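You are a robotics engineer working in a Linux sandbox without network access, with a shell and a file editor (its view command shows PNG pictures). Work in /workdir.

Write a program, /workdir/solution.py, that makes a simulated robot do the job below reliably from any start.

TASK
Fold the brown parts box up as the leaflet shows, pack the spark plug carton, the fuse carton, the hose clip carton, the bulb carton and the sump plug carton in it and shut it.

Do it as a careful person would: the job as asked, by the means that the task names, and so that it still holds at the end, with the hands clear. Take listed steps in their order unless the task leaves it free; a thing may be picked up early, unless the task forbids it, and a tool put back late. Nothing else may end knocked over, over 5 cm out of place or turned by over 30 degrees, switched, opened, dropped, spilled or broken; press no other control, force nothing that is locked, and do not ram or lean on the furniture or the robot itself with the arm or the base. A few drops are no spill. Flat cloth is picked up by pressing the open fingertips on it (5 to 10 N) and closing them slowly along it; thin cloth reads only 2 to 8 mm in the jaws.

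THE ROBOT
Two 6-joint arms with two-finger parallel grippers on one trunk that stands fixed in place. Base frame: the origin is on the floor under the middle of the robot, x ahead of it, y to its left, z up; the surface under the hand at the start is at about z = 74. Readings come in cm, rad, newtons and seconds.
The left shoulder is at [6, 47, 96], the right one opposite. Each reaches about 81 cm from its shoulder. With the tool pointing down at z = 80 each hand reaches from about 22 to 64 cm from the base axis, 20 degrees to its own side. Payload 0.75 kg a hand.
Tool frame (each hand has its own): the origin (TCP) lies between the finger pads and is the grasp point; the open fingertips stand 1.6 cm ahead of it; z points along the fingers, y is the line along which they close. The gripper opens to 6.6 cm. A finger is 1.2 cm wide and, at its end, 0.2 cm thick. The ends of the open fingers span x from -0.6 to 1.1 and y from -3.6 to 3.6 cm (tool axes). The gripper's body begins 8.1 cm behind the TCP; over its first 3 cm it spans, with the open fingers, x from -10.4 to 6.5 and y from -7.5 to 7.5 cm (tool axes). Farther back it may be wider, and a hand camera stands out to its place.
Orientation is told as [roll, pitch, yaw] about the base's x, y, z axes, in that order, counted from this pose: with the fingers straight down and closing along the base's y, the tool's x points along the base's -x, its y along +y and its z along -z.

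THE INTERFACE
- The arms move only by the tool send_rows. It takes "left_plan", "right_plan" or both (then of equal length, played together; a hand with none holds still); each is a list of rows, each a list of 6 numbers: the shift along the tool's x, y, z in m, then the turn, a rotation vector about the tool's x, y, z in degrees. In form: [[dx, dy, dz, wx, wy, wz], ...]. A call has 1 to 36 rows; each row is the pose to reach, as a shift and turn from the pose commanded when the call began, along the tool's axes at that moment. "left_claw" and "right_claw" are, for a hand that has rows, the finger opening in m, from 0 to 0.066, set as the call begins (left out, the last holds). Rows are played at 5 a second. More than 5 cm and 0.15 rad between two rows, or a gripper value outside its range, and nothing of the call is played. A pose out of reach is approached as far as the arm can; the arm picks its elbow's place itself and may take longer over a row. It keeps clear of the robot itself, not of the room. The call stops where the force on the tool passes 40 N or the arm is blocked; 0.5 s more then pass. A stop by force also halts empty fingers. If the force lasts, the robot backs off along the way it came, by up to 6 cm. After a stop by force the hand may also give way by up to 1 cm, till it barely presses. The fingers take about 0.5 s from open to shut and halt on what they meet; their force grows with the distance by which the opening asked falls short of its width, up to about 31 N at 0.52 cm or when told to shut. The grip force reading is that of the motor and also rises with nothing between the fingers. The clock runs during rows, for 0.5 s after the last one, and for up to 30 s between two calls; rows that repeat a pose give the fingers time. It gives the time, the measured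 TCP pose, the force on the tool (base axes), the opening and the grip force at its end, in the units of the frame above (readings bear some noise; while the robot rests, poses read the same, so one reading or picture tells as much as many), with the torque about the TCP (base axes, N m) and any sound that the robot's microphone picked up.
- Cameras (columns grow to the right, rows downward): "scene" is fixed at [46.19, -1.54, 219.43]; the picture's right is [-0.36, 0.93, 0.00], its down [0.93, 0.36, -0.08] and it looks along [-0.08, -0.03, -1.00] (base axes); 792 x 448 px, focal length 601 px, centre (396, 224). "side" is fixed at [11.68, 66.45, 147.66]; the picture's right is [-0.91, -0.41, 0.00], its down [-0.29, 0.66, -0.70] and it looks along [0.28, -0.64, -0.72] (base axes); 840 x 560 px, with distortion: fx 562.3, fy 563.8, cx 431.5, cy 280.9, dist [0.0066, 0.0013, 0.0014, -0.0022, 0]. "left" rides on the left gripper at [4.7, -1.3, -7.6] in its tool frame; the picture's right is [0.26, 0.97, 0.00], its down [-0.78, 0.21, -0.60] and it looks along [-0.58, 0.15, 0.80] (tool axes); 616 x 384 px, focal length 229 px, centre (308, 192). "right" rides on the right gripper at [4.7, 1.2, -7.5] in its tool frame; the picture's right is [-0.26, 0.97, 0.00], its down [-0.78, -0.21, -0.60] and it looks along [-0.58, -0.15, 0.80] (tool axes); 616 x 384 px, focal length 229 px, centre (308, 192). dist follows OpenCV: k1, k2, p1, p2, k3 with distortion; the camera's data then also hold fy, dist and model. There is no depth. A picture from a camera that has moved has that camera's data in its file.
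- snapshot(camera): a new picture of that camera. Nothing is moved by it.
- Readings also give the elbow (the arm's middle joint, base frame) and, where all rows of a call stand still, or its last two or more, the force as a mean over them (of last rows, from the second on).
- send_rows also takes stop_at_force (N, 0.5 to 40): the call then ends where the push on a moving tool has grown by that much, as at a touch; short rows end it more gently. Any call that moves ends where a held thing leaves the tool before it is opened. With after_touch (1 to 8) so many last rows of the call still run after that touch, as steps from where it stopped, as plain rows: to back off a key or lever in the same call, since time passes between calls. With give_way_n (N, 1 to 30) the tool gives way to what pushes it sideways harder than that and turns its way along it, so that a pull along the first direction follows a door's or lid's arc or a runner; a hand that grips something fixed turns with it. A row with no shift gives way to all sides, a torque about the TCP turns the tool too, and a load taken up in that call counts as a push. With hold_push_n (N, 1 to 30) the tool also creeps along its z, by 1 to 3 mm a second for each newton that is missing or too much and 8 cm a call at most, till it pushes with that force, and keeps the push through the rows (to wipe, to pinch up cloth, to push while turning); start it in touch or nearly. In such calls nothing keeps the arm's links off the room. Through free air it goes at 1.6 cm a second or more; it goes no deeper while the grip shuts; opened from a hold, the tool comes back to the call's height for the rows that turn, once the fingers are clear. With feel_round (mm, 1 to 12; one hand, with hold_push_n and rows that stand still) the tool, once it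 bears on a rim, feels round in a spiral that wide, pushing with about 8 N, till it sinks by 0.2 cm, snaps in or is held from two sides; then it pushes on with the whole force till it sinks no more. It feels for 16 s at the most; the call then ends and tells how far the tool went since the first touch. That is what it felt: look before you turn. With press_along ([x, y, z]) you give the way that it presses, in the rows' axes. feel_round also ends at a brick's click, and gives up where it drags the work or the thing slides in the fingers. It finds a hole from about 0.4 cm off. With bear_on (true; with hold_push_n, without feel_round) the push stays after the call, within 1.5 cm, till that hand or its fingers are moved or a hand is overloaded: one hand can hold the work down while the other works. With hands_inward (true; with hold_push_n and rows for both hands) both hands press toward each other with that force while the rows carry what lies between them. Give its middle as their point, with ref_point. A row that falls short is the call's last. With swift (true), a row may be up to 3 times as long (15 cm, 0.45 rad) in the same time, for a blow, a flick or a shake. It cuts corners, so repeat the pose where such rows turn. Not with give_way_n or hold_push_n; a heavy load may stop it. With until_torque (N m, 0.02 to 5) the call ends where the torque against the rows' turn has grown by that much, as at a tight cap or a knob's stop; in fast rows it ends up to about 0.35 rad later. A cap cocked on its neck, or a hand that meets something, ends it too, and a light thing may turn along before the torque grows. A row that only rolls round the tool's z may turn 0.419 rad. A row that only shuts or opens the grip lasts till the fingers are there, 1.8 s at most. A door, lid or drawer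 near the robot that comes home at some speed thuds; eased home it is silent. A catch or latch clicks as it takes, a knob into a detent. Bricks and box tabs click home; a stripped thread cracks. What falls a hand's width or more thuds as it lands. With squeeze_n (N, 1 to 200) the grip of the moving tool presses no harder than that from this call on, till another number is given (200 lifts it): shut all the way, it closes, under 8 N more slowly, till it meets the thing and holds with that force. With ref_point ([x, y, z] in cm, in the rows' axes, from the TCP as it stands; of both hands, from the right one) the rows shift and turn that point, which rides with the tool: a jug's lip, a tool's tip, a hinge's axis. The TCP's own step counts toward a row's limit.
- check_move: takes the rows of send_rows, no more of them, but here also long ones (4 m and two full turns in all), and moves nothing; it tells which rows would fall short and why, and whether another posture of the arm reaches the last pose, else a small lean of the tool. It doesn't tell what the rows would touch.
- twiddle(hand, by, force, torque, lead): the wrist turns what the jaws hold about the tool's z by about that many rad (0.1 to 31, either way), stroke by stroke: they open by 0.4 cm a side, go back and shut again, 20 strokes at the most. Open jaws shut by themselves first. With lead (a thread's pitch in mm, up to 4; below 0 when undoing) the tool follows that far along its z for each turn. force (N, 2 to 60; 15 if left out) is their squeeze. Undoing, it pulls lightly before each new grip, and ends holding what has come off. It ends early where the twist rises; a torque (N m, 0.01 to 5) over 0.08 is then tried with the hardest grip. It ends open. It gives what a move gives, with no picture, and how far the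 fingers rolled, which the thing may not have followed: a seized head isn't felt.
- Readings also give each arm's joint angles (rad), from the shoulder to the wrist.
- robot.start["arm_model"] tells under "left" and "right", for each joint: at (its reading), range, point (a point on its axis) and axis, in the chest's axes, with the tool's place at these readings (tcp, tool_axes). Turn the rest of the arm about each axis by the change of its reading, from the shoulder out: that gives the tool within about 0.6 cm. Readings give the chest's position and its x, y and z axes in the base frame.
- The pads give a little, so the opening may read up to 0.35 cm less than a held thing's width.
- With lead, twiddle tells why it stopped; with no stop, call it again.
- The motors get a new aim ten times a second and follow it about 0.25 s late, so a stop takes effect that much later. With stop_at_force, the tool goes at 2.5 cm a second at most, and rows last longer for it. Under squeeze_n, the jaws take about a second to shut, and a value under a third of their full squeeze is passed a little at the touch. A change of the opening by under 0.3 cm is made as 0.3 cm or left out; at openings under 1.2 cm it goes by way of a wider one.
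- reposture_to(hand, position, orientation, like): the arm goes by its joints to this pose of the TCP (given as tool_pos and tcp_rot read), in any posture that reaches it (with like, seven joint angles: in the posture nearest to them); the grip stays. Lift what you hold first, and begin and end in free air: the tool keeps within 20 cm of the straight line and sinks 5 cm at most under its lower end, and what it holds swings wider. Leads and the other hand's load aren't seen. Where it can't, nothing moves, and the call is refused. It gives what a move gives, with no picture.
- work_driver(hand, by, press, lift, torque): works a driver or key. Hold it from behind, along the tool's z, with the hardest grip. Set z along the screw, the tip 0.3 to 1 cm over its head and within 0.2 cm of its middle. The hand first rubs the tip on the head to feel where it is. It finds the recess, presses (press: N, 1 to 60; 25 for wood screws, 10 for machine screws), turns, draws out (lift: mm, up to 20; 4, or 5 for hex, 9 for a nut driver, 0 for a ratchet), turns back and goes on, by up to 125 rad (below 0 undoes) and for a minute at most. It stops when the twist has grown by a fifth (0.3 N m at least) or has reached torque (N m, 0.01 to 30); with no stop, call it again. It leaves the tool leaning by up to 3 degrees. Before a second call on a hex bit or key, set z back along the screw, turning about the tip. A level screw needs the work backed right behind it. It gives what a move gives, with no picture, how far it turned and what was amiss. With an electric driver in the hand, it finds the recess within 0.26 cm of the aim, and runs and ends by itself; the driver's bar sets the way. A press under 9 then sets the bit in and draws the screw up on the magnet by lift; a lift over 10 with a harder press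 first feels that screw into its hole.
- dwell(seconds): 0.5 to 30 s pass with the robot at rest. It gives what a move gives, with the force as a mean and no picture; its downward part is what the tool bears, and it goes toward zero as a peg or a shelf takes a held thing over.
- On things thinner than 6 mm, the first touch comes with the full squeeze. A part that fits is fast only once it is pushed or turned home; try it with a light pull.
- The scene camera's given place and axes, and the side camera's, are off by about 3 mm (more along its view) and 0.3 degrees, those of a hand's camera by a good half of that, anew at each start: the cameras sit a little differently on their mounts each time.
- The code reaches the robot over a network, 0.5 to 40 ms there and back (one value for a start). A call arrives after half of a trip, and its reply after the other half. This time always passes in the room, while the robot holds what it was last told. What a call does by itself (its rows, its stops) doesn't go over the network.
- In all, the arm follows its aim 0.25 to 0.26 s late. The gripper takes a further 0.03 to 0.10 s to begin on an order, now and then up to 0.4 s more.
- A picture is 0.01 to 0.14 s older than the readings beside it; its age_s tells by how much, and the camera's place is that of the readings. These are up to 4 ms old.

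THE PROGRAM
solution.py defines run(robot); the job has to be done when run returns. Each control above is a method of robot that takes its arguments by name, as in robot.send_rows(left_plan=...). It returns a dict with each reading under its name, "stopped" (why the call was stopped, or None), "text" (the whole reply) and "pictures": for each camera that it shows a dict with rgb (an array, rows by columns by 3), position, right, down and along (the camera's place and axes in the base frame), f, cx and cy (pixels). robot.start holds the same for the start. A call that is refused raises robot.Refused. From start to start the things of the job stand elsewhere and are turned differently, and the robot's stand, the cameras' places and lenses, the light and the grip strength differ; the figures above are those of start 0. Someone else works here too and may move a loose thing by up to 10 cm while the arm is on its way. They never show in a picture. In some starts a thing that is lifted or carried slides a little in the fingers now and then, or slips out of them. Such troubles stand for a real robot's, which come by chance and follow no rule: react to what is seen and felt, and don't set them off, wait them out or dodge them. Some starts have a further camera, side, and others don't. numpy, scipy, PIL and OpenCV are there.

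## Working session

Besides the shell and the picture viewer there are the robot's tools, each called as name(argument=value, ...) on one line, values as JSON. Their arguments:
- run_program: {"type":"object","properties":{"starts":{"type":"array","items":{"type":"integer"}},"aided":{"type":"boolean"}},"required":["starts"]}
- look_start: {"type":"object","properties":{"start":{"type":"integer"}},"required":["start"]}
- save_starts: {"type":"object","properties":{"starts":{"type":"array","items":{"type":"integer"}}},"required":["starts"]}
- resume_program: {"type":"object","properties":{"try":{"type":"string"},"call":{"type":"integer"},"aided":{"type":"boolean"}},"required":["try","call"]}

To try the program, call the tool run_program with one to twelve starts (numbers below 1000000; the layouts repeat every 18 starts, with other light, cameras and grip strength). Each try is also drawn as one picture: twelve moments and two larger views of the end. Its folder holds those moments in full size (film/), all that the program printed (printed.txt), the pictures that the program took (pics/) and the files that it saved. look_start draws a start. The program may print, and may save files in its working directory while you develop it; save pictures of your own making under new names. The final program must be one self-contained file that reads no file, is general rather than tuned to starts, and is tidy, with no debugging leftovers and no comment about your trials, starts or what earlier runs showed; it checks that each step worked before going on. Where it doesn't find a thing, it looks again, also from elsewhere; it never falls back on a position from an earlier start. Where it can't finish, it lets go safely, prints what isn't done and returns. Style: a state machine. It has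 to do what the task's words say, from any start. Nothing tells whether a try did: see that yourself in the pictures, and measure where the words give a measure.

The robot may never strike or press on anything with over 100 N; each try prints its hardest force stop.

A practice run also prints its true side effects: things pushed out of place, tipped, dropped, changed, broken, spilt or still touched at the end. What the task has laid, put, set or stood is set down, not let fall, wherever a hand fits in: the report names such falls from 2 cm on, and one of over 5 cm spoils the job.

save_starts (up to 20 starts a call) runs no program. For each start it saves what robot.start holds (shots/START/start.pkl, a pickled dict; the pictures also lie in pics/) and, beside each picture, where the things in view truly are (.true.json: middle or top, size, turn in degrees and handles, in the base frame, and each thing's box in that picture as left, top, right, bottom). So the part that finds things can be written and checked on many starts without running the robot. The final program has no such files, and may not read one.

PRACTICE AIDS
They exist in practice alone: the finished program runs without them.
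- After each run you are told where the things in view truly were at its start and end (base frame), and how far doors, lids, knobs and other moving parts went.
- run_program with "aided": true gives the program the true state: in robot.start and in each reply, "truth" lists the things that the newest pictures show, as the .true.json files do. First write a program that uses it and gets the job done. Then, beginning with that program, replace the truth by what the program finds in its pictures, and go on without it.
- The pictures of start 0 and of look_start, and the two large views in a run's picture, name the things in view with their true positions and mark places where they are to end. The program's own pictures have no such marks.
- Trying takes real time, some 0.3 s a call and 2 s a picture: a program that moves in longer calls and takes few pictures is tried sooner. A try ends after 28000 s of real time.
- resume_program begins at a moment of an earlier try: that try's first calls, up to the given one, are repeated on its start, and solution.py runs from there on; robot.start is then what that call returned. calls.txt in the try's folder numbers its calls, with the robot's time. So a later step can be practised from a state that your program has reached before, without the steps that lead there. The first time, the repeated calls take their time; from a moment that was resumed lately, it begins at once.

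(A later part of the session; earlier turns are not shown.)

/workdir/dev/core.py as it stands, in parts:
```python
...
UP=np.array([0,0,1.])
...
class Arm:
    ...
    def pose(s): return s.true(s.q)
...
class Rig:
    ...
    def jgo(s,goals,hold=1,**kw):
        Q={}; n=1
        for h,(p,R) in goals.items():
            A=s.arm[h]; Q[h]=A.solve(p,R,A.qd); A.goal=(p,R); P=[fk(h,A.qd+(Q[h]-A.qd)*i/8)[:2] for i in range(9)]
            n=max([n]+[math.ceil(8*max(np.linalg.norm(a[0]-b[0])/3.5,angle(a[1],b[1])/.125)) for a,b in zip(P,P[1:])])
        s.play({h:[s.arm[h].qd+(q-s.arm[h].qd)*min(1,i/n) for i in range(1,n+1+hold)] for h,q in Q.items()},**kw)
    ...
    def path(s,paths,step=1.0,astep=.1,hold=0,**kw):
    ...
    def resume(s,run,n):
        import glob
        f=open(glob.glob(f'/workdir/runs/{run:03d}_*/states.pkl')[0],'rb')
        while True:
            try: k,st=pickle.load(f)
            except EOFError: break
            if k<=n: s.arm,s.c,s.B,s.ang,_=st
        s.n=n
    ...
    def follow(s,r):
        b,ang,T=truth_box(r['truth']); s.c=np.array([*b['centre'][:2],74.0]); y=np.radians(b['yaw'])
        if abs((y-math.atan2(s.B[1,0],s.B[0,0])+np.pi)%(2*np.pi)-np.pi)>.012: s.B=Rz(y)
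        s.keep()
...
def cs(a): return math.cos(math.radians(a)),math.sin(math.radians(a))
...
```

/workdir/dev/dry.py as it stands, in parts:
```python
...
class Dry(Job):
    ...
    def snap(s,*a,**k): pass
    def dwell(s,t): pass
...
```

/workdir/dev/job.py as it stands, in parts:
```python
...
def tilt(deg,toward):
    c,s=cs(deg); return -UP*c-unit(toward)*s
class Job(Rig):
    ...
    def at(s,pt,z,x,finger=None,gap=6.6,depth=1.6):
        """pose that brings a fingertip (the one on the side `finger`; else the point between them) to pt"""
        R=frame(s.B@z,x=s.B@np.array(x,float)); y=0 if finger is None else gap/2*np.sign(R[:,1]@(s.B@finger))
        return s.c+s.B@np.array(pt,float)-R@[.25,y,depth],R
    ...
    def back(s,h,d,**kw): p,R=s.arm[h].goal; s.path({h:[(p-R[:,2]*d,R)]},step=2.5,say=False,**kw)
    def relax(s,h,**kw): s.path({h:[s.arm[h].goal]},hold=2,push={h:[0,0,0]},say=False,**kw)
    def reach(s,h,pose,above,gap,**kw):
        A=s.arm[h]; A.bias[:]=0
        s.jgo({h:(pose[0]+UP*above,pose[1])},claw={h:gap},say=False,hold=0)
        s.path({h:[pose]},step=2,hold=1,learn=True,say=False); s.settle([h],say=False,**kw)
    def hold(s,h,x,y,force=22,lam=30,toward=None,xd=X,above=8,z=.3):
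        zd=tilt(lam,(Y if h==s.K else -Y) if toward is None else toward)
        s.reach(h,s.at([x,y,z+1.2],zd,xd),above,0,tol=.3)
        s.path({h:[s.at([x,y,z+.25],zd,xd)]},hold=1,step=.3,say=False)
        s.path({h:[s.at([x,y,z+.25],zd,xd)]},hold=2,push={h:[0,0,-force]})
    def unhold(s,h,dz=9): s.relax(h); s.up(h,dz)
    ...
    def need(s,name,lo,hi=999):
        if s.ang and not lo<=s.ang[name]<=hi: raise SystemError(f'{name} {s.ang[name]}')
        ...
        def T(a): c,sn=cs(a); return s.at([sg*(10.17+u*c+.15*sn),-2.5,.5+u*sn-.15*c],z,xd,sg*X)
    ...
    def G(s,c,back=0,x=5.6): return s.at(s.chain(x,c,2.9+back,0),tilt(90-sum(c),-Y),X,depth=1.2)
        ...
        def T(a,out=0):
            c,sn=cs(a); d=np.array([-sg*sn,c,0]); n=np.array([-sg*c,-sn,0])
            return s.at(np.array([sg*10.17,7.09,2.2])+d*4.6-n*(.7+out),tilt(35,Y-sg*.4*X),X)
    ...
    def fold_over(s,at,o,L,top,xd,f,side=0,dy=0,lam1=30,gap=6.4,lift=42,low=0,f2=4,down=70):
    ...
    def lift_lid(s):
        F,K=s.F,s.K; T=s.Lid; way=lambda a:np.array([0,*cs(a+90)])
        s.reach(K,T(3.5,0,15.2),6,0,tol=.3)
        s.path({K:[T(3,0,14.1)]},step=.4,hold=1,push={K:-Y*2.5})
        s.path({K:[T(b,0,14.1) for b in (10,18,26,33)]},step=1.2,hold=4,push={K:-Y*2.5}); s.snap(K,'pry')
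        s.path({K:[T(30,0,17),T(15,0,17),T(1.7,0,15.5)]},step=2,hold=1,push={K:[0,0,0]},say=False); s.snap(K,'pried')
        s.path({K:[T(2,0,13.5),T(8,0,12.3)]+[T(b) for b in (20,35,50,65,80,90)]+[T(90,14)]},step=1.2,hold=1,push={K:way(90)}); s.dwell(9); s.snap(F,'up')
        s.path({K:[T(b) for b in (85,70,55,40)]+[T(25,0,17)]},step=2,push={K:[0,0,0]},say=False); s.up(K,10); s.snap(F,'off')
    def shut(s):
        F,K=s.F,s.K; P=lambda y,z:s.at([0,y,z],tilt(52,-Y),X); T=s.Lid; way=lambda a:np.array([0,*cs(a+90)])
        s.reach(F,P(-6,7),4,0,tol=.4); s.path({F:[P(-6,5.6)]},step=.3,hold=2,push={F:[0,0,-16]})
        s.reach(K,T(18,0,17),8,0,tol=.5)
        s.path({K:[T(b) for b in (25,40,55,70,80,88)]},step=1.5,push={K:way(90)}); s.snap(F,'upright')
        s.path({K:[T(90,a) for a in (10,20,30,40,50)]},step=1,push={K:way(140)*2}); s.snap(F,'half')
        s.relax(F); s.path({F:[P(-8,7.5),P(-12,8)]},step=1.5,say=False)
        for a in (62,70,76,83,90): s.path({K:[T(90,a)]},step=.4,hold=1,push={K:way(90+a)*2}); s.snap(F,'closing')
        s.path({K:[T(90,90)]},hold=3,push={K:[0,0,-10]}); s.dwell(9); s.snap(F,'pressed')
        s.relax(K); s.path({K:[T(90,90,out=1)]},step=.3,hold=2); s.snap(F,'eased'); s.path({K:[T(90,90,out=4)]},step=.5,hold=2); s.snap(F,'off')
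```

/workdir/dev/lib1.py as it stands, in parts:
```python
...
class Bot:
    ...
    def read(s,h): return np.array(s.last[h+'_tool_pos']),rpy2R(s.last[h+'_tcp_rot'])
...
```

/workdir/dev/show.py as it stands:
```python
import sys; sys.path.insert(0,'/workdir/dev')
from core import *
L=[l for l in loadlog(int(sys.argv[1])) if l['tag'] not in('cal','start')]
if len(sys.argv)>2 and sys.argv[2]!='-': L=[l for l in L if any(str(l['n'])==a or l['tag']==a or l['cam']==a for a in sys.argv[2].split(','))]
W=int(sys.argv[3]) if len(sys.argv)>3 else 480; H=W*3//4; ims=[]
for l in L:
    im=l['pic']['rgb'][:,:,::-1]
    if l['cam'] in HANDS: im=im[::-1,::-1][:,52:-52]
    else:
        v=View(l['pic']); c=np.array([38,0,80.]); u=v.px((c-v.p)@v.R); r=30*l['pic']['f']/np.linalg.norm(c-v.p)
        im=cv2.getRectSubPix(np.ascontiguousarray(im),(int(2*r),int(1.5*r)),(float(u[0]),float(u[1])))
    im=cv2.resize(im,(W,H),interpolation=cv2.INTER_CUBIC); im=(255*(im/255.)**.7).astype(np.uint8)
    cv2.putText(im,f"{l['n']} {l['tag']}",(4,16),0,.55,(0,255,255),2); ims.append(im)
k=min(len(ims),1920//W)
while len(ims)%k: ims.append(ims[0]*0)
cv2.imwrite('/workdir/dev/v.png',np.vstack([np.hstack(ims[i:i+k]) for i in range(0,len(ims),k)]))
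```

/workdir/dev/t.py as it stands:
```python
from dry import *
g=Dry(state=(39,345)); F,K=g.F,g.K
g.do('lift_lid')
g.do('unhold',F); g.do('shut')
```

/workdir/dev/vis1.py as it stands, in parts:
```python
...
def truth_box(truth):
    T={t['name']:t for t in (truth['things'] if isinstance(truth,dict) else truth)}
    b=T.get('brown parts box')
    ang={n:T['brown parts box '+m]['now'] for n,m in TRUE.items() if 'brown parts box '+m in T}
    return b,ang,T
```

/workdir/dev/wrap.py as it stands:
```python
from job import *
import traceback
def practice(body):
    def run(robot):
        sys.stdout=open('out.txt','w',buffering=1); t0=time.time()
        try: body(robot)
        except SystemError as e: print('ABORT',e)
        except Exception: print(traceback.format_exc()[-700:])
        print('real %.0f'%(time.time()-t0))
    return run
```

resume_program(try="039_start2", call=345, aided=true)

```text
start 2: the program ran to its end; ended at 625 s after 13 calls; force stops 0; side effects: kit box is still touched; picture: runs/040_start2/film.png
truly, at the start (base frame, cm): brown parts box middle [41.0, 2.0, 74.1], turned 172.0 degrees; spark plug carton middle [27.0, 41.8, 75.1], turned 19.0 degrees; brown parts box inside top [40.9, 1.8, 74.3], turned 172.0 degrees; fuse carton middle [42.8, 44.6, 75.0], turned 35.0 degrees; hose clip carton middle [54.2, 31.7, 75.2], turned 151.0 degrees; bulb carton middle [44.2, -41.0, 75.1], turned -85.0 degrees; sump plug carton middle [33.6, -35.9, 75.1], turned 161.0 degrees; brown parts box back wall middle [39.5, -8.0, 74.1], turned to -0.0 degrees (shut 90.0, open 0.0); brown parts box right back ear middle [26.9, -6.1, 74.1], turned to 0.0 degrees (shut 90.0, open 0.0); brown parts box right side middle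 [28.3, 3.8, 74.1], turned to 0.0 degrees (shut 90.0, open 0.0); brown parts box lid middle [38.2, -17.5, 74.1], turned to -0.0 degrees (shut 90.0, open 0.0); brown parts box right lid wing middle [26.5, -16.1, 74.1], turned to 0.0 degrees (shut 90.0, open 0.0); brown parts box inner wall middle [43.3, 17.8, 74.1], turned to -0.0 degrees (shut 90.0, open 0.0); brown parts box right front ear middle [29.7, 13.7, 74.1], turned to -0.0 degrees (shut 90.0, open 0.0); brown parts box wall top middle [42.9, 14.9, 74.1], turned to -0.0 degrees (shut 90.0, open 0.0); brown parts box left back ear middle [52.2, -9.8, 74.1], turned to 0.0 degrees (shut 90.0, open 0.0)
truly, at the end (base frame, cm): brown parts box middle [40.7, 4.0, 74.1], turned -179.0 degrees; spark plug carton middle [27.0, 41.8, 75.1], turned 19.0 degrees; brown parts box inside top [40.7, 3.9, 74.3], turned -179.0 degrees; fuse carton middle [42.8, 44.6, 75.0], turned 35.0 degrees; hose clip carton middle [54.2, 31.7, 75.2], turned 151.0 degrees; bulb carton middle [44.2, -41.0, 75.1], turned -85.0 degrees; sump plug carton middle [33.6, -35.9, 75.1], turned 161.0 degrees; brown parts box inner wall middle [40.5, 10.8, 76.8], turned to 87.2 degrees (shut 90.0, open 0.0); brown parts box front wall middle [40.5, 11.5, 76.8], turned to 89.5 degrees (shut 90.0, open 0.0); brown parts box wall top middle [40.5, 11.1, 79.4], turned to 92.0 degrees (shut 90.0, open 0.0); brown parts box right side middle [30.5, 3.8, 76.8], turned to 90.0 degrees (shut 90.0, open 0.0); brown parts box left side middle [50.8, 4.3, 76.8], turned to 90.6 degrees (shut 90.0, open 0.0); brown parts box right back ear middle [33.6, -2.8, 76.8], turned to 97.2 degrees (shut 90.0, open 0.0); brown parts box left back ear middle [48.1,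 -2.5, 76.8], turned to 96.2 degrees (shut 90.0, open 0.0); brown parts box back wall middle [41.0, -6.0, 74.1], turned to 0.1 degrees (shut 90.0, open 0.0); brown parts box lid flap middle [41.4, -22.0, 76.3], turned to 103.1 degrees (shut 90.0, open 0.0)
truly, parts that move: brown parts box back wall turns from 90 (shut) to 0 (open) degrees: -0 at the start, -0.1 to 0.1 on the way, 0.1 at the end; brown parts box right back ear turns from 90 (shut) to 0 (open) degrees: 0 at the start, 0 to 97.3 on the way, 97.2 at the end; brown parts box right side turns from 90 (shut) to 0 (open) degrees: 0 at the start, 0 to 90.1 on the way, 90 at the end; brown parts box lid turns from 90 (shut) to 0 (open) degrees: -0 at the start, -0.1 to 0.1 on the way, -0.1 at the end; brown parts box right lid wing turns from 90 (shut) to 0 (open) degrees: 0 at the start, 0 to 97.9 on the way, 97.8 at the end; brown parts box inner wall turns from 90 (shut) to 0 (open) degrees: -0 at the start, -0 to 87.2 on the way, 87.2 at the end; brown parts box right front ear turns from 90 (shut) to 0 (open) degrees: -0 at the start, -0 to -0 on the way, -0 at the end; brown parts box wall top turns from 90 (shut) to 0 (open) degrees: -0 at the start, -0 to 92.1 on the way, 92 at the end
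```

```bash
cd /workdir; cat runs/040_start2/out.txt
```

```text
(348) r 0.0 26.6 1.1 off 0.01 -0.21 0.06 F 2 5 1 g0.0
(349) r 0.5 22.8 10.8 off 0.49 -0.98 0.19 F 0 -1 -3 g0.0
[350] pry 40.7 4.0 -178 0 front=90 top=92 inner=87 flap=103 side+=90 side-=91 bear+=97 bear-=96
[352] pried 40.7 4.0 -179 0 
(353) r 0.5 4.7 15.5 off 0.55 -0.35 -0.15 F 3 2 -0 g0.0
[355] up  
[358] off  
ABORT back 0.1
real 42
```

```bash
cd /workdir/dev; python3 - <<'E'
s=open('job.py').read()
i=s.index("        s.reach(K,T(3.5,0,15.2)"); j=s.index("        s.path({K:[T(b) for b in (85,70,55,40)]")
s=s[:i]+'''        def G(b,back=0):
            u=lambda a:np.array([0,*cs(a)]); a=103+b*.6
            return s.at(np.array([0,7.42,.15])+19.07*u(b)+(2.4+back)*u(a),-u(a),X,depth=1.2)
        s.reach(K,G(0,1),5,4,tol=.3); s.path({K:[G(0)]},say=False); s.path({K:[G(0)]},claw={K:0},hold=3)
        s.path({K:[G(b) for b in (9,18,27)]},step=1.2,hold=1,push={K:UP}); s.dwell(4); s.snap(F,'pry')
        s.path({K:[G(14)]},push={K:[0,0,0]},say=False); s.path({K:[G(14),G(14,5)]},claw={K:4},step=1.5,say=False); s.snap(F,'pried')
        s.jgo({K:T(22,0,22)},claw={K:0},say=False,hold=0); s.path({K:[T(3,0,16.5)]},step=2.5,say=False)
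        s.path({K:[T(4,0,13.5),T(10,0,11.5)]+[T(b) for b in (20,35,50,65,80,90)]+[T(90,14)]},step=1.2,hold=1,push={K:way(90)}); s.dwell(9); s.snap(F,'up')
'''+s[j:]
open('job.py','w').write(s)
E
python3 t.py
```

```text
lift_lid [] apart 3.0 low 4.0 plat 16.6 leaf 46.1 q1 0.73 roll 0.9 q4 0.7 wall 9.7  
unhold ['left'] apart 23.9 low 5.9 plat 15.9 leaf 44.3 q1 0.78 roll 0.6 q4 0.7 wall 1.3  
shut [] apart 7.5 low 5.1 plat 15.7 leaf 43.3 q1 1.01 roll 0.8 q4 0.7 wall 4.8  
```

resume_program(try="039_start2", call=345, aided=true)

```text
start 2: the program ran to its end; ended at 636 s after 18 calls; force stops 0; side effects: kit box is still touched; picture: runs/041_start2/film.png
truly, at the start (base frame, cm): brown parts box middle [41.0, 2.0, 74.1], turned 172.0 degrees; spark plug carton middle [27.0, 41.8, 75.1], turned 19.0 degrees; brown parts box inside top [40.9, 1.8, 74.3], turned 172.0 degrees; fuse carton middle [42.8, 44.6, 75.0], turned 35.0 degrees; hose clip carton middle [54.2, 31.7, 75.2], turned 151.0 degrees; bulb carton middle [44.2, -41.0, 75.1], turned -85.0 degrees; sump plug carton middle [33.6, -35.9, 75.1], turned 161.0 degrees; brown parts box back wall middle [39.5, -8.0, 74.1], turned to -0.0 degrees (shut 90.0, open 0.0); brown parts box right back ear middle [26.9, -6.1, 74.1], turned to 0.0 degrees (shut 90.0, open 0.0); brown parts box right side middle [28.3, 3.8, 74.1], turned to 0.0 degrees (shut 90.0, open 0.0); brown parts box lid middle [38.2, -17.5, 74.1], turned to -0.0 degrees (shut 90.0, open 0.0); brown parts box right lid wing middle [26.5, -16.1, 74.1], turned to 0.0 degrees (shut 90.0, open 0.0); brown parts box inner wall middle [43.3, 17.8, 74.1], turned to -0.0 degrees (shut 90.0, open 0.0); brown parts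 box right front ear middle [29.7, 13.7, 74.1], turned to -0.0 degrees (shut 90.0, open 0.0); brown parts box wall top middle [42.9, 14.9, 74.1], turned to -0.0 degrees (shut 90.0, open 0.0); brown parts box left back ear middle [52.2, -9.8, 74.1], turned to 0.0 degrees (shut 90.0, open 0.0)
truly, at the end (base frame, cm): brown parts box middle [40.7, 4.0, 74.1], turned -178.0 degrees; spark plug carton middle [27.0, 41.8, 75.1], turned 19.0 degrees; brown parts box inside top [40.7, 3.9, 74.3], turned -178.0 degrees; fuse carton middle [42.8, 44.6, 75.0], turned 35.0 degrees; hose clip carton middle [54.2, 31.7, 75.2], turned 151.0 degrees; bulb carton middle [44.2, -41.0, 75.1], turned -85.0 degrees; sump plug carton middle [33.6, -35.9, 75.1], turned 161.0 degrees; brown parts box inner wall middle [40.5, 10.7, 76.8], turned to 87.3 degrees (shut 90.0, open 0.0); brown parts box front wall middle [40.5, 11.5, 76.8], turned to 89.5 degrees (shut 90.0, open 0.0); brown parts box wall top middle [40.5, 11.1, 79.4], turned to 92.0 degrees (shut 90.0, open 0.0); brown parts box right side middle [30.6, 3.7, 76.8], turned to 90.0 degrees (shut 90.0, open 0.0); brown parts box left side middle [50.8, 4.3, 76.8], turned to 90.6 degrees (shut 90.0, open 0.0); brown parts box right back ear middle [33.7, -2.9, 76.8], turned to 97.2 degrees (shut 90.0, open 0.0); brown parts box left back ear middle [48.1, -2.5, 76.8], turned to 96.2 degrees (shut 90.0, open 0.0); brown parts box back wall middle [41.0, -6.0, 74.3], turned to 4.4 degrees (shut 90.0, open 0.0); brown parts box lid flap middle [41.5, -21.8, 77.7], turned to 103.2 degrees (shut 90.0, open 0.0)
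truly, parts that move: brown parts box back wall turns from 90 (shut) to 0 (open) degrees: -0 at the start, -0 to 4.4 on the way, 4.4 at the end; brown parts box right back ear turns from 90 (shut) to 0 (open) degrees: 0 at the start, 0 to 97.3 on the way, 97.2 at the end; brown parts box right side turns from 90 (shut) to 0 (open) degrees: 0 at the start, 0 to 90 on the way, 90 at the end; brown parts box lid turns from 90 (shut) to 0 (open) degrees: -0 at the start, -1.8 to 11.5 on the way, -1.8 at the end; brown parts box right lid wing turns from 90 (shut) to 0 (open) degrees: 0 at the start, 0 to 0 on the way, 0 at the end; brown parts box inner wall turns from 90 (shut) to 0 (open) degrees: -0 at the start, -0 to 87.3 on the way, 87.3 at the end; brown parts box right front ear turns from 90 (shut) to 0 (open) degrees: -0 at the start, -0 to -0 on the way, -0 at the end; brown parts box wall top turns from 90 (shut) to 0 (open) degrees: -0 at the start, -0 to 92.1 on the way, 92 at the end
```

```bash
cd /workdir; cat runs/041_start2/out.txt
```

```text
(349) r 0.1 26.2 1.9 off 0.13 0.17 -0.21 F -0 -1 3 g0.2
(350) r 0.1 23.4 10.6 off 0.14 -0.03 0.03 F 2 2 -2 g0.2
[352] pry 40.7 4.0 -178 0 front=90 top=92 inner=87 lid=12 flap=88 side+=90 side-=91 fear-=90 bear+=97
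[355] pried  flap=96 bear-=96
(358) r 0.5 4.7 15.7 off 0.53 -0.38 0.03 F 2 2 0 g0.0
[360] up  back=4
[363] off  
ABORT back 4.4
real 73
```

```bash
cd /workdir/dev; python3 - <<'E'
s=open('job.py').read()
s=s.replace("[G(b) for b in (9,18,27)]","[G(b) for b in (9,18,27,37)]").replace("[G(14)]},push","[G(24),G(11)]},step=1.5,push").replace("[G(14),G(14,5)]","[G(11),G(11,5)]")
s=s.replace("s.path({K:[T(3,0,16.5)]},step=2.5,say=False)","s.path({K:[T(4,0,16.5)]},step=2.5,learn=True,say=False); s.path({K:[T(1,0,15.5)]},hold=1,say=False)")
s=s.replace("[T(4,0,13.5),T(10,0,11.5)]","[T(1.3,0,13.4),T(10,0,11.5)]")
open('job.py','w').write(s)
E
python3 t.py
```

```text
lift_lid [] apart 3.0 low 3.3 plat 16.6 leaf 46.7 q1 0.82 roll 0.9 q4 0.7 wall 9.7  
unhold ['left'] apart 23.9 low 5.9 plat 15.9 leaf 44.3 q1 0.78 roll 0.6 q4 0.7 wall 1.3  
shut [] apart 7.5 low 5.1 plat 15.7 leaf 43.3 q1 1.01 roll 0.8 q4 0.7 wall 4.8  
```

resume_program(try="039_start2", call=345, aided=true)

```text
start 2: the program ran to its end; ended at 681 s after 51 calls; force stops 0; side effects: kit box lid is still touched; picture: runs/042_start2/film.png
truly, at the start (base frame, cm): brown parts box middle [41.0, 2.0, 74.1], turned 172.0 degrees; spark plug carton middle [27.0, 41.8, 75.1], turned 19.0 degrees; brown parts box inside top [40.9, 1.8, 74.3], turned 172.0 degrees; fuse carton middle [42.8, 44.6, 75.0], turned 35.0 degrees; hose clip carton middle [54.2, 31.7, 75.2], turned 151.0 degrees; bulb carton middle [44.2, -41.0, 75.1], turned -85.0 degrees; sump plug carton middle [33.6, -35.9, 75.1], turned 161.0 degrees; brown parts box back wall middle [39.5, -8.0, 74.1], turned to -0.0 degrees (shut 90.0, open 0.0); brown parts box right back ear middle [26.9, -6.1, 74.1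], turned to 0.0 degrees (shut 90.0, open 0.0); brown parts box right side middle [28.3, 3.8, 74.1], turned to 0.0 degrees (shut 90.0, open 0.0); brown parts box lid middle [38.2, -17.5, 74.1], turned to -0.0 degrees (shut 90.0, open 0.0); brown parts box right lid wing middle [26.5, -16.1, 74.1], turned to 0.0 degrees (shut 90.0, open 0.0); brown parts box inner wall middle [43.3, 17.8, 74.1], turned to -0.0 degrees (shut 90.0, open 0.0); brown parts box right front ear middle [29.7, 13.7, 74.1], turned to -0.0 degrees (shut 90.0, open 0.0); brown parts box wall top middle [42.9, 14.9, 74.1], turned to -0.0 degrees (shut 90.0, open 0.0); brown parts box left back ear middle [52.2, -9.8, 74.1], turned to 0.0 degrees (shut 90.0, open 0.0)
truly, at the end (base frame, cm): brown parts box middle [40.8, 4.8, 74.1], turned -178.0 degrees; spark plug carton middle [27.0, 41.8, 75.1], turned 19.0 degrees; brown parts box inside top [40.8, 4.7, 74.3], turned -178.0 degrees; fuse carton middle [42.8, 44.6, 75.0], turned 35.0 degrees; hose clip carton middle [54.2, 31.7, 75.2], turned 151.0 degrees; bulb carton middle [44.2, -41.0, 75.1], turned -85.0 degrees; sump plug carton middle [33.6, -35.9, 75.1], turned 161.0 degrees; brown parts box lid middle [40.9, 3.6, 81.8], turned to 74.2 degrees (shut 90.0, open 0.0); brown parts box lid flap middle [40.6, 10.4, 81.9], turned to 100.1 degrees (shut 90.0, open 0.0); brown parts box wall top middle [40.5, 11.9, 79.4], turned to 91.7 degrees (shut 90.0, open 0.0); brown parts box front wall middle [40.5, 12.3, 76.8], turned to 89.5 degrees (shut 90.0, open 0.0); brown parts box inner wall middle [40.6, 11.5, 76.8], turned to 87.5 degrees (shut 90.0, open 0.0); brown parts box left lid wing middle [50.1, 4.9, 80.1], turned to 102.7 degrees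 (shut 90.0, open 0.0); brown parts box right lid wing middle [31.4, 4.1, 80.0], turned to 97.7 degrees (shut 90.0, open 0.0); brown parts box back wall middle [41.1, -2.8, 76.8], turned to 85.9 degrees (shut 90.0, open 0.0); brown parts box right side middle [30.7, 4.4, 76.8], turned to 90.0 degrees (shut 90.0, open 0.0)
truly, parts that move: brown parts box back wall turns from 90 (shut) to 0 (open) degrees: -0 at the start, -0 to 90.7 on the way, 85.9 at the end; brown parts box right back ear turns from 90 (shut) to 0 (open) degrees: 0 at the start, 0 to 97.3 on the way, 97.2 at the end; brown parts box right side turns from 90 (shut) to 0 (open) degrees: 0 at the start, 0 to 90 on the way, 90 at the end; brown parts box lid turns from 90 (shut) to 0 (open) degrees: -0 at the start, -0.1 to 92.5 on the way, 74.2 at the end; brown parts box right lid wing turns from 90 (shut) to 0 (open) degrees: 0 at the start, 0 to 97.8 on the way, 97.7 at the end; brown parts box inner wall turns from 90 (shut) to 0 (open) degrees: -0 at the start, -0 to 87.5 on the way, 87.5 at the end; brown parts box right front ear turns from 90 (shut) to 0 (open) degrees: -0 at the start, -0 to -0 on the way, -0 at the end; brown parts box wall top turns from 90 (shut) to 0 (open) degrees: -0 at the start, -0 to 93.2 on the way, 91.7 at the end
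```

```bash
cd /workdir; cat runs/042_start2/out.txt
```

```text
(349) r 0.0 26.2 2.0 off 0.04 0.11 -0.10 F -0 -1 4 g0.2
(350) r 0.1 21.5 13.2 off 0.07 -0.04 -0.09 F 2 3 -2 g0.2
[352] pry 40.7 4.0 -178 0 front=90 top=92 inner=87 lid=12 flap=85 side+=90 side-=91 fear-=90 bear+=97
[355] pried  lid=0 flap=98
(359) r 0.1 4.9 15.7 off 0.07 -0.08 0.02 F 2 4 0 g0.0
[361] up 40.8 4.2 -177 0 back=91 lid=15
[364] off  back=44 bear-=96
[367] open 40.9 4.1 -177 0 
    fit 40 130 0.79 40.24 4.40 73.60 -178.0
(370) l 0.3 -6.2 5.6 off 0.35 -0.22 0.01 F 6 -6 24 g0.0
(373) r 0.5 7.9 15.7 off 0.48 -0.21 -0.16 F 3 2 1 g0.0
[374] upright  lid=7 wing+=98 wing-=103
(375) r 0.3 -0.3 11.9 off 0.33 0.19 -0.37 F 2 5 0 g0.0
[376] half  back=91 lid=51
(379) r 0.5 -1.9 10.2 off 0.51 -0.10 -0.28 F 1 2 2 g0.0
[380] closing 40.8 4.6 -178 0 lid=62
(381) r 0.5 -2.5 8.9 off 0.54 -0.06 -0.20 F 3 2 1 g0.0
[382] closing  lid=70
(383) r 0.5 -2.8 7.7 off 0.53 -0.03 -0.45 F 3 4 1 g0.0
[384] closing  lid=78
(385) r 0.5 -3.0 6.5 off 0.49 -0.02 -0.40 F 4 3 2 g0.0
[386] closing  lid=85
(387) r 0.5 -3.1 5.2 off 0.47 0.02 -0.37 F 3 5 2 g0.0
[388] closing  lid=92
(389) r 0.5 -3.1 5.1 off 0.47 0.00 -0.44 F 1 0 11 g0.0
[391] pressed  flap=100
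(393) r 0.4 -3.2 6.6 off 0.38 -0.16 0.03 F -0 0 -1 g0.0
[394] eased 40.8 4.7 -178 0 back=89 lid=86
(395) r 0.4 -3.2 9.4 off 0.41 -0.08 -0.12 F -0 -0 -2 g0.0
[396] off 40.8 4.8 -178 0 back=86 lid=74
real 140
```

```bash
cd /workdir; cat > solution.py <<'E'
import sys; sys.path.insert(0,'/workdir/dev')
from wrap import *
@practice
def run(robot):
    g=Job(robot); g.resume(42,391); F,K=g.F,g.K; s=g; T=s.Lid
    s.path({K:[T(90,90,d=13)]},push={K:[0,0,-2]},step=.5)
    s.path({K:[T(90,90,d=13)]},hold=3,push={K:[0,-3,-25]}); s.snap(F,'hard'); s.dwell(30); s.dwell(30); s.dwell(30); s.snap(F,'hard')
    s.relax(K)
    for o in (1,3,6,12): s.path({K:[T(90,90,d=11,out=o)]},step=.6,hold=2); s.snap(F,'eased')
    s.dwell(20); s.snap('scene','later')
E
```

```text
(no output)
```

resume_program(try="042_start2", call=391, aided=true)

```text
start 2: the program ran to its end; ended at 801 s after 18 calls; force stops 0; side effects: none; picture: runs/043_start2/film.png
truly, at the start (base frame, cm): brown parts box middle [41.0, 2.0, 74.1], turned 172.0 degrees; spark plug carton middle [27.0, 41.8, 75.1], turned 19.0 degrees; brown parts box inside top [40.9, 1.8, 74.3], turned 172.0 degrees; fuse carton middle [42.8, 44.6, 75.0], turned 35.0 degrees; hose clip carton middle [54.2, 31.7, 75.2], turned 151.0 degrees; bulb carton middle [44.2, -41.0, 75.1], turned -85.0 degrees; sump plug carton middle [33.6, -35.9, 75.1], turned 161.0 degrees; brown parts box back wall middle [39.5, -8.0, 74.1], turned to -0.0 degrees (shut 90.0, open 0.0); brown parts box right back ear middle [26.9, -6.1, 74.1], turned to 0.0 degrees (shut 90.0, open 0.0); brown parts box right side middle [28.3, 3.8, 74.1], turned to 0.0 degrees (shut 90.0, open 0.0); brown parts box lid middle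 [38.2, -17.5, 74.1], turned to -0.0 degrees (shut 90.0, open 0.0); brown parts box right lid wing middle [26.5, -16.1, 74.1], turned to 0.0 degrees (shut 90.0, open 0.0); brown parts box inner wall middle [43.3, 17.8, 74.1], turned to -0.0 degrees (shut 90.0, open 0.0); brown parts box right front ear middle [29.7, 13.7, 74.1], turned to -0.0 degrees (shut 90.0, open 0.0); brown parts box wall top middle [42.9, 14.9, 74.1], turned to -0.0 degrees (shut 90.0, open 0.0); brown parts box left back ear middle [52.2, -9.8, 74.1], turned to 0.0 degrees (shut 90.0, open 0.0)
truly, at the end (base frame, cm): brown parts box middle [41.0, 6.7, 74.1], turned -178.0 degrees; spark plug carton middle [27.0, 41.8, 75.1], turned 19.0 degrees; brown parts box inside top [41.0, 6.5, 74.3], turned -178.0 degrees; fuse carton middle [42.8, 44.6, 75.0], turned 35.0 degrees; hose clip carton middle [54.2, 31.7, 75.2], turned 151.0 degrees; bulb carton middle [44.2, -41.0, 75.1], turned -85.0 degrees; sump plug carton middle [33.6, -35.9, 75.1], turned 161.0 degrees; brown parts box wall top middle [40.8, 13.8, 79.4], turned to 91.4 degrees (shut 90.0, open 0.0); brown parts box lid flap middle [41.2, 1.9, 90.4], turned to 102.8 degrees (shut 90.0, open 0.0); brown parts box front wall middle [40.8, 14.1, 76.8], turned to 89.5 degrees (shut 90.0, open 0.0); brown parts box inner wall middle [40.8, 13.4, 76.8], turned to 87.8 degrees (shut 90.0, open 0.0); brown parts box lid middle [41.3, -2.0, 84.9], turned to 56.1 degrees (shut 90.0, open 0.0); brown parts box left lid wing middle [50.5, 0.3, 84.6], turned to 102.8 degrees (shut 90.0, open 0.0); brown parts box right lid wing middle [31.8, -0.3, 84.6], turned to 97.7 degrees (shut 90.0, open 0.0); brown parts box right side middle [30.9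, 6.4, 76.8], turned to 90.6 degrees (shut 90.0, open 0.0); brown parts box left side middle [51.1, 7.1, 76.8], turned to 90.8 degrees (shut 90.0, open 0.0)
truly, parts that move: brown parts box back wall turns from 90 (shut) to 0 (open) degrees: -0 at the start, -0 to 90.8 on the way, 83.7 at the end; brown parts box right back ear turns from 90 (shut) to 0 (open) degrees: 0 at the start, 0 to 97.3 on the way, 97.2 at the end; brown parts box right side turns from 90 (shut) to 0 (open) degrees: 0 at the start, 0 to 90.6 on the way, 90.6 at the end; brown parts box lid turns from 90 (shut) to 0 (open) degrees: -0 at the start, -0.1 to 95.2 on the way, 56.1 at the end; brown parts box right lid wing turns from 90 (shut) to 0 (open) degrees: 0 at the start, 0 to 118.9 on the way, 97.7 at the end; brown parts box inner wall turns from 90 (shut) to 0 (open) degrees: -0 at the start, -0 to 87.8 on the way, 87.8 at the end; brown parts box right front ear turns from 90 (shut) to 0 (open) degrees: -0 at the start, -0 to -0 on the way, -0 at the end; brown parts box wall top turns from 90 (shut) to 0 (open) degrees: -0 at the start, -0 to 93.2 on the way, 91.4 at the end
```

```bash
cd /workdir; cat runs/043_start2/out.txt; python3 dev/show.py 43 - 480
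```

```text
(392) r 0.0 -5.2 5.1 off 0.01 0.42 -0.51 F 3 4 1 g0.0
(393) r -0.0 -5.2 5.0 off -0.01 0.35 -0.57 F -3 2 26 g0.0
[394] hard 41.2 6.5 -178 0 front=90 top=92 inner=88 back=91 lid=93 flap=104 fear-=90 wing+=98 wing-=103
[398] hard 41.0 6.6 -178 0 lid=95 flap=120 wing+=119 wing-=119
(400) r 0.1 -3.7 6.7 off 0.15 -0.15 0.14 F -5 -5 -0 g0.0
[401] eased 41.0 6.4 -178 0 back=87 lid=86 flap=103 wing+=98 wing-=103
(402) r 0.0 -3.4 8.3 off 0.04 0.19 -0.23 F -1 -1 -1 g0.0
[403] eased  lid=77
(404) r -0.1 -3.4 11.4 off -0.10 0.17 -0.19 F 1 -0 -1 g0.0
[405] eased 41.0 6.7 -178 0 back=84 lid=64
(406) r -0.0 -3.3 17.2 off -0.03 0.26 -0.35 F 4 4 -1 g0.0
[407] eased  lid=56 side+=91
[409] later  
real 223
```

View /workdir/dev/v.png

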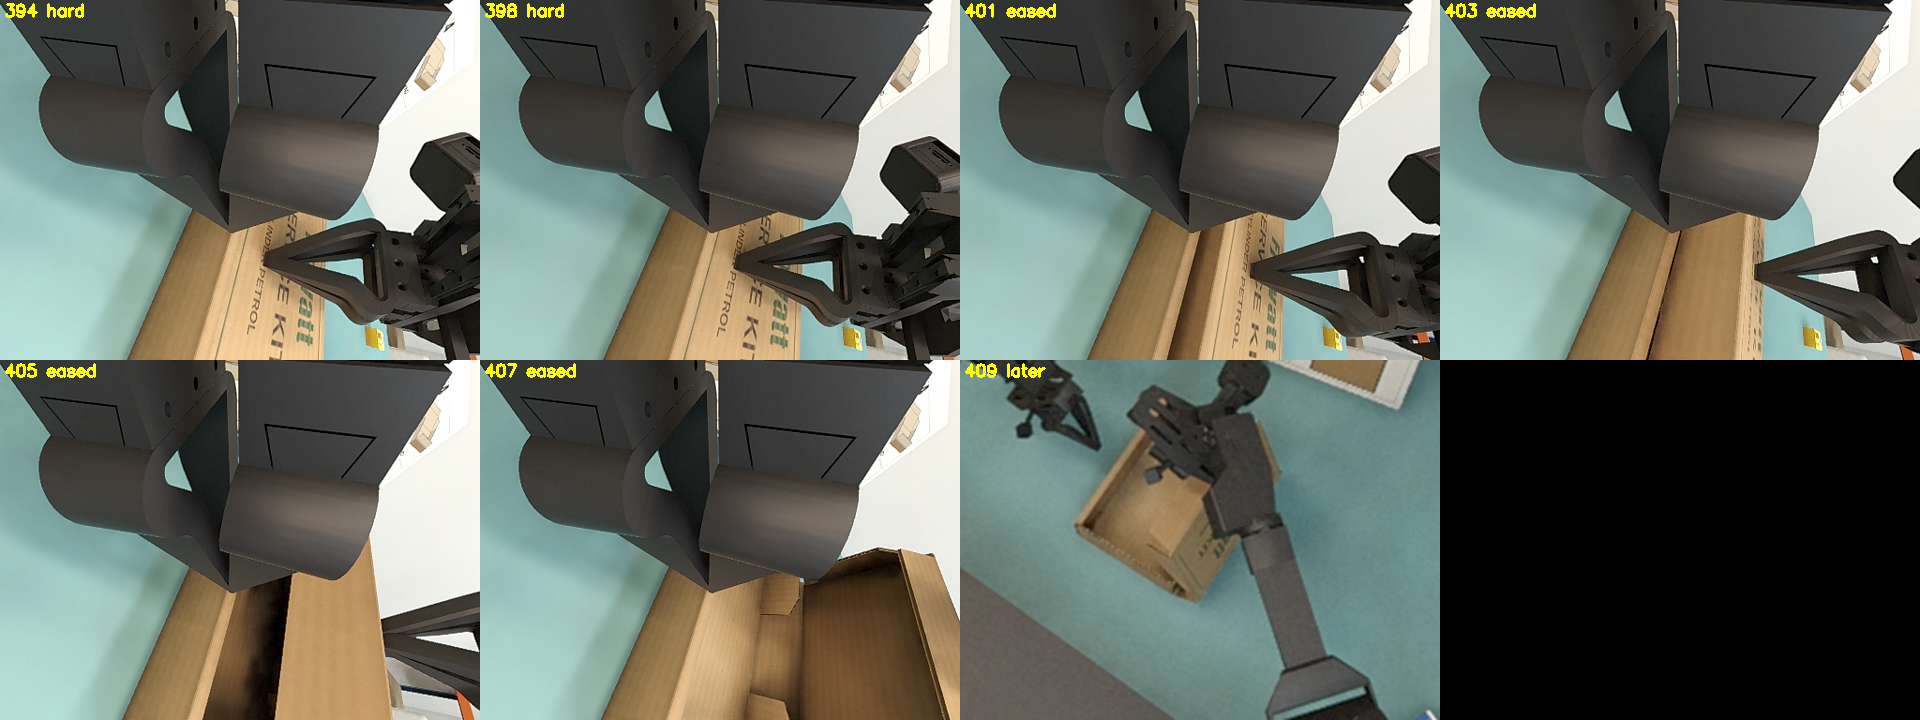

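```bash
cd /workdir/dev; python3 - <<'E'
s=open('job.py').read()
i=s.index("        s.path({K:[T(b) for b in (25,40,55,70,80,88)]}")
s=s[:i]+'''        s.path({K:[T(b) for b in (25,40,55,70,80,88)]},step=1.5,push={K:way(90)},say=False)
        s.path({K:[T(90,a) for a in (10,20,30,40,50)]},step=1,push={K:way(140)*2}); s.snap(F,'half')
        for a in (64,71,78): s.path({K:[T(90,a)]},step=.4,hold=1,push={K:way(90+a)*2}); s.snap(F,'closing')
        s.relax(F); s.back(F,3.5); s.snap(F,'free')
        for a in (84,90): s.path({K:[T(90,a)]},step=.4,hold=1,push={K:way(90+a)*2}); s.snap(F,'closing')
        s.path({K:[T(90,90)]},hold=3,push={K:[0,0,-10]}); s.dwell(9); s.snap(F,'pressed')
        s.relax(K); s.path({K:[T(90,90,out=1)]},step=.3,hold=2); s.snap(F,'eased'); s.path({K:[T(90,90,out=12)]},step=1,hold=2); s.snap(F,'off')
'''
open('job.py','w').write(s)
E
cd ..; cat > solution.py <<'E'
import sys; sys.path.insert(0,'/workdir/dev')
from wrap import *
@practice
def run(robot):
    g=Job(robot); g.resume(36,265); F,K=g.F,g.K; s=g
    for sg in (1,-1): g.fold_over((sg*9.69,19.8),sg*X,4.51,142 if sg>0 else 138,-Y,10,side=28,dy=2.5,lam1=10); g.need('wing'+'+-'[sg<0],60)
    g.fold_over((0,26.49),Y,4.51,135,X,11,down=55); g.need('flap',60)
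    g.unhold(F); g.hold(F,0,0,lam=22)
    g.lift_lid(); g.need('back',30)
    g.unhold(F); g.follow(g.snap(F,'open')); g.shut()
E
```

```text
(no output)
```

resume_program(try="036_start2", call=265, aided=true)

```text
start 2: the program ran to its end; ended at 517 s after 32 calls; force stops 0; side effects: kit box lid is still touched; picture: runs/044_start2/film.png
truly, at the start (base frame, cm): brown parts box middle [41.0, 2.0, 74.1], turned 172.0 degrees; spark plug carton middle [27.0, 41.8, 75.1], turned 19.0 degrees; brown parts box inside top [40.9, 1.8, 74.3], turned 172.0 degrees; fuse carton middle [42.8, 44.6, 75.0], turned 35.0 degrees; hose clip carton middle [54.2, 31.7, 75.2], turned 151.0 degrees; bulb carton middle [44.2, -41.0, 75.1], turned -85.0 degrees; sump plug carton middle [33.6, -35.9, 75.1], turned 161.0 degrees; brown parts box back wall middle [39.5, -8.0, 74.1], turned to -0.0 degrees (shut 90.0, open 0.0); brown parts box right back ear middle [26.9, -6.1, 74.1], turned to 0.0 degrees (shut 90.0, open 0.0); brown parts box right side middle [28.3, 3.8, 74.1], turned to 0.0 degrees (shut 90.0, open 0.0); brown parts box lid middle [38.2, -17.5, 74.1], turned to -0.0 degrees (shut 90.0, open 0.0); brown parts box right lid wing middle [26.5, -16.1, 74.1], turned to 0.0 degrees (shut 90.0, open 0.0); brown parts box inner wall middle [43.3, 17.8, 74.1], turned to -0.0 degrees (shut 90.0, open 0.0); brown parts box right front ear middle [29.7, 13.7, 74.1], turned to -0.0 degrees (shut 90.0, open 0.0); brown parts box wall top middle [42.9, 14.9, 74.1], turned to -0.0 degrees (shut 90.0, open 0.0); brown parts box left back ear middle [52.2, -9.8, 74.1], turned to 0.0 degrees (shut 90.0, open 0.0)
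truly, at the end (base frame, cm): brown parts box middle [40.6, 4.3, 74.2], turned -179.0 degrees; spark plug carton middle [27.0, 41.8, 75.1], turned 19.0 degrees; brown parts box inside top [40.6, 4.1, 74.3], turned -179.0 degrees; fuse carton middle [42.8, 44.6, 75.0], turned 35.0 degrees; hose clip carton middle [54.2, 31.7, 75.2], turned 151.0 degrees; bulb carton middle [44.2, -41.0, 75.1], turned -85.0 degrees; sump plug carton middle [33.6, -35.9, 75.1], turned 161.0 degrees; brown parts box lid middle [41.0, -15.4, 74.1], turned to 0.1 degrees (shut 90.0, open 0.0); brown parts box back wall middle [40.8, -5.8, 74.1], turned to -0.1 degrees (shut 90.0, open 0.0); brown parts box left lid wing middle [52.7, -15.4, 74.2], turned to 1.7 degrees (shut 90.0, open 0.0); brown parts box right back ear middle [33.5, -2.6, 76.8], turned to 97.3 degrees (shut 90.0, open 0.0); brown parts box right lid wing middle [31.2, -15.9, 76.2], turned to 87.6 degrees (shut 90.0, open 0.0); brown parts box lid flap middle [41.2, -24.5, 74.2], turned to 0.1 degrees (shut 90.0, open 0.0); brown parts box left side middle [50.7, 4.5, 76.8], turned to 90.7 degrees (shut 90.0, open 0.0); brown parts box right side middle [30.4, 4.0, 76.8], turned to 90.1 degrees (shut 90.0, open 0.0); brown parts box inner wall middle [40.4, 11.0, 76.8], turned to 86.9 degrees (shut 90.0, open 0.0)
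truly, parts that move: brown parts box back wall turns from 90 (shut) to 0 (open) degrees: -0 at the start, -0.1 to -0 on the way, -0.1 at the end; brown parts box right back ear turns from 90 (shut) to 0 (open) degrees: 0 at the start, 0 to 97.4 on the way, 97.3 at the end; brown parts box right side turns from 90 (shut) to 0 (open) degrees: 0 at the start, 0 to 90.1 on the way, 90.1 at the end; brown parts box lid turns from 90 (shut) to 0 (open) degrees: -0 at the start, -0 to 0.1 on the way, 0.1 at the end; brown parts box right lid wing turns from 90 (shut) to 0 (open) degrees: 0 at the start, 0 to 147.8 on the way, 87.6 at the end; brown parts box inner wall turns from 90 (shut) to 0 (open) degrees: -0 at the start, -0 to 86.9 on the way, 86.9 at the end; brown parts box right front ear turns from 90 (shut) to 0 (open) degrees: -0 at the start, -0 to -0 on the way, -0 at the end; brown parts box wall top turns from 90 (shut) to 0 (open) degrees: -0 at the start, -0 to -0 on the way, -0 at the end
```

```bash
cd /workdir; cat runs/044_start2/out.txt
```

```text
(272) r 10.9 20.0 0.7 off -0.19 0.15 0.10 F 15 3 4 g6.6
(272) l -0.2 15.8 0.5 off -0.38 -0.10 -0.03 F -13 -1 25 g0.0
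[274] pry 40.6 4.2 -179 0 inner=87 side+=90 side-=91 bear+=97 wing+=58
[277] pried  wing+=26
    fit 47 74 0.41 40.94 4.15 73.72 -179.3
(280) r 3.9 22.4 3.1 off -0.03 0.07 0.01 F 5 0 3 g6.5
[282] creased  wing+=148
[285] off  wing+=88
    fit 86 113 0.40 40.80 4.25 73.73 -178.9
(294) r -10.9 19.7 0.7 off 0.14 -0.13 0.12 F -15 5 -2 g6.6
(294) l -0.1 15.8 0.5 off -0.34 -0.07 0.00 F 8 3 27 g0.0
[296] pry 40.6 4.3 -179 0 wing-=2
ir/dev/job.py", line 160, in fold_over
    c,sn=cs(lift); press([T(L*c+.3,L*sn)],0,0,hold=1,say=False); s.path({K:[T(L+.8,L*sn),T(L+.8,.3)]},step=1.5,say=False); s.look(K,'pried')
                                                                 ~~~~~~^^^^^^^^^^^^^^^^^^^^^^^^^^^^^^^^^^^^^^^^^^^^^^^^^^
  File "/workdir/dev/core.py", line 130, in path
    q=A.solve(a[0]+(b[0]-a[0])*i/m,slerp(a[1],b[1],i/m),q); Q[h].append(q)
  File "/workdir/dev/core.py", line 40, in solve
    if (q<LIM[:,0]).any() or (q>LIM[:,1]).any(): raise Exception(f'limit {s.h} {q}')
                                                 ^^^^^^^^^^^^^^^^^^^^^^^^^^^^^^^^^^^
Exception: limit right [0.55 1.22 0.5  0.08 1.59 2.12]

real 102
```

```bash
cd /workdir; cat > solution.py <<'E'
import sys; sys.path.insert(0,'/workdir/dev')
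from wrap import *
@practice
def run(robot):
    g=Job(robot); g.resume(36,265); F,K=g.F,g.K; s=g; A=s.arm[K]; o=X; at=(9.69,19.8); L=4.51
    for lam in (-12,-5,2,20):
        z0=0; gap=6 if lam>0 else 5
        T=lambda r,z:s.at(np.r_[at,z+z0]+o*r,tilt(lam,o),-Y,o,gap)
        if lam<0: z0=0
        s.reach(K,T(L+.9,1.2),3,gap)
        s.path({K:[T(L+.7,0)]},hold=2,step=.5,push={K:[0,0,-3]},say=False)
        z0=A.pose[0][2]-T(L+.7,0)[0][2]
        s.path({K:[T(L,-.1)]},hold=3,step=.3,push={K:-o*4-UP*2})
        out=[]
        for z in (.2,.45,.7,.95,1.2):
            s.path({K:[T(L,z)]},step=.1,push={K:-o*4},say=False); r=s.snap(K,'t',False); a=truth_box(r['truth'])[1].get('wing+',-9)
            p,R=A.pose; t=s.B.T@(p-T(L,0)[0]); out.append(f'{a:.1f} ({t[0]:.2f} {t[2]:.2f} F{(s.B.T@A.F)[0]:.0f})')
            if t[0]<-.5 and a<1: break
        print(lam,'z0 %.2f'%z0,*out); s.relax(K); s.path({K:[T(L+1,2)]},say=False)
E
```

```text
(no output)
```

resume_program(try="036_start2", call=265, aided=true)

```text
start 2: the program ran to its end; ended at 504 s after 32 calls; force stops 1, the hardest at 44 N; side effects: kit box lid is still touched; picture: runs/045_start2/film.png
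truly, at the start (base frame, cm): brown parts box middle [41.0, 2.0, 74.1], turned 172.0 degrees; spark plug carton middle [27.0, 41.8, 75.1], turned 19.0 degrees; brown parts box inside top [40.9, 1.8, 74.3], turned 172.0 degrees; fuse carton middle [42.8, 44.6, 75.0], turned 35.0 degrees; hose clip carton middle [54.2, 31.7, 75.2], turned 151.0 degrees; bulb carton middle [44.2, -41.0, 75.1], turned -85.0 degrees; sump plug carton middle [33.6, -35.9, 75.1], turned 161.0 degrees; brown parts box back wall middle [39.5, -8.0, 74.1], turned to -0.0 degrees (shut 90.0, open 0.0); brown parts box right back ear middle [26.9, -6.1, 74.1], turned to 0.0 degrees (shut 90.0, open 0.0); brown parts box right side middle [28.3, 3.8, 74.1], turned to 0.0 degrees (shut 90.0, open 0.0); brown parts box lid middle [38.2, -17.5, 74.1], turned to -0.0 degrees (shut 90.0, open 0.0); brown parts box right lid wing middle [26.5, -16.1, 74.1], turned to 0.0 degrees (shut 90.0, open 0.0); brown parts box inner wall middle [43.3, 17.8, 74.1], turned to -0.0 degrees (shut 90.0, open 0.0); brown parts box right front ear middle [29.7, 13.7, 74.1], turned to -0.0 degrees (shut 90.0, open 0.0); brown parts box wall top middle [42.9, 14.9, 74.1], turned to -0.0 degrees (shut 90.0, open 0.0); brown parts box left back ear middle [52.2, -9.8, 74.1], turned to 0.0 degrees (shut 90.0, open 0.0)
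truly, at the end (base frame, cm): brown parts box middle [42.4, 5.5, 74.2], turned -175.0 degrees; spark plug carton middle [27.0, 41.8, 75.1], turned 19.0 degrees; fuse carton middle [42.8, 44.6, 75.0], turned 35.0 degrees; hose clip carton middle [54.2, 31.7, 75.2], turned 151.0 degrees; bulb carton middle [44.2, -41.0, 75.1], turned -85.0 degrees; sump plug carton middle [33.6, -35.9, 75.1], turned 161.0 degrees; brown parts box lid middle [44.1, -14.0, 74.1], turned to 0.0 degrees (shut 90.0, open 0.0); brown parts box right lid wing middle [32.4, -15.3, 74.2], turned to 0.0 degrees (shut 90.0, open 0.0); brown parts box back wall middle [43.2, -4.5, 74.1], turned to -0.0 degrees (shut 90.0, open 0.0); brown parts box right back ear middle [35.8, -1.8, 76.8], turned to 97.2 degrees (shut 90.0, open 0.0); brown parts box lid flap middle [44.8, -23.1, 74.2], turned to 0.2 degrees (shut 90.0, open 0.0); brown parts box left lid wing middle [55.7, -13.4, 74.2], turned to 0.2 degrees (shut 90.0, open 0.0); brown parts box right side middle [32.3, 4.7, 76.8], turned to 90.1 degrees (shut 90.0, open 0.0); brown parts box left side middle [52.5, 6.4, 76.8], turned to 90.7 degrees (shut 90.0, open 0.0); brown parts box inner wall middle [41.8, 12.2, 76.8], turned to 86.9 degrees (shut 90.0, open 0.0); brown parts box wall top middle [41.8, 12.6, 79.4], turned to 92.3 degrees (shut 90.0, open 0.0)
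truly, parts that move: brown parts box back wall turns from 90 (shut) to 0 (open) degrees: -0 at the start, -0.2 to -0 on the way, -0 at the end; brown parts box right back ear turns from 90 (shut) to 0 (open) degrees: 0 at the start, 0 to 97.4 on the way, 97.2 at the end; brown parts box right side turns from 90 (shut) to 0 (open) degrees: 0 at the start, 0 to 90.1 on the way, 90.1 at the end; brown parts box lid turns from 90 (shut) to 0 (open) degrees: -0 at the start, -0 to 0.1 on the way, 0 at the end; brown parts box right lid wing turns from 90 (shut) to 0 (open) degrees: 0 at the start, 0 to 0.2 on the way, 0 at the end; brown parts box inner wall turns from 90 (shut) to 0 (open) degrees: -0 at the start, -0 to 86.9 on the way, 86.9 at the end; brown parts box right front ear turns from 90 (shut) to 0 (open) degrees: -0 at the start, -0 to -0 on the way, -0 at the end; brown parts box wall top turns from 90 (shut) to 0 (open) degrees: -0 at the start, -0 to 92.4 on the way, 92.3 at the end
```

```bash
cd /workdir; cat runs/045_start2/out.txt
```

```text
   !! ['stopped in row 4 (right hand): the force on the tool passed its limit at 44 N (the readings are from after the stop); the commanded pose is now the measured one']
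(272) r 10.6 20.0 0.8 off -1.20 0.21 -0.01 F 2 1 2 g4.6
-12 z0 1.42 0.1 (-1.32 0.01 F1)
(282) r 10.3 20.3 1.0 off -1.38 0.49 0.50 F 1 1 -0 g5.0
-5 z0 0.79 -0.0 (-1.32 0.42 F-0)
(293) r 10.1 20.3 0.3 off -1.07 0.46 0.05 F 3 1 2 g5.9
2 z0 0.20 0.0 (-1.26 0.25 F-0)

    ~~~~~~~^^^^^^^^^^^^^^^^^^^^^
  File "/workdir/dev/job.py", line 16, in reach
    s.jgo({h:(pose[0]+UP*above,pose[1])},claw={h:gap},say=False,hold=0)
    ~~~~~^^^^^^^^^^^^^^^^^^^^^^^^^^^^^^^^^^^^^^^^^^^^^^^^^^^^^^^^^^^^^^
  File "/workdir/dev/core.py", line 112, in jgo
    A=s.arm[h]; Q[h]=A.solve(p,R,A.qd); A.goal=(p,R); P=[fk(h,A.qd+(Q[h]-A.qd)*i/8)[:2] for i in range(9)]
                     ~~~~~~~^^^^^^^^^^
  File "/workdir/dev/core.py", line 40, in solve
    if (q<LIM[:,0]).any() or (q>LIM[:,1]).any(): raise Exception(f'limit {s.h} {q}')
                                                 ^^^^^^^^^^^^^^^^^^^^^^^^^^^^^^^^^^^
Exception: limit right [ 1.11  0.33  2.12 -0.58  0.61  3.14]

real 71
```

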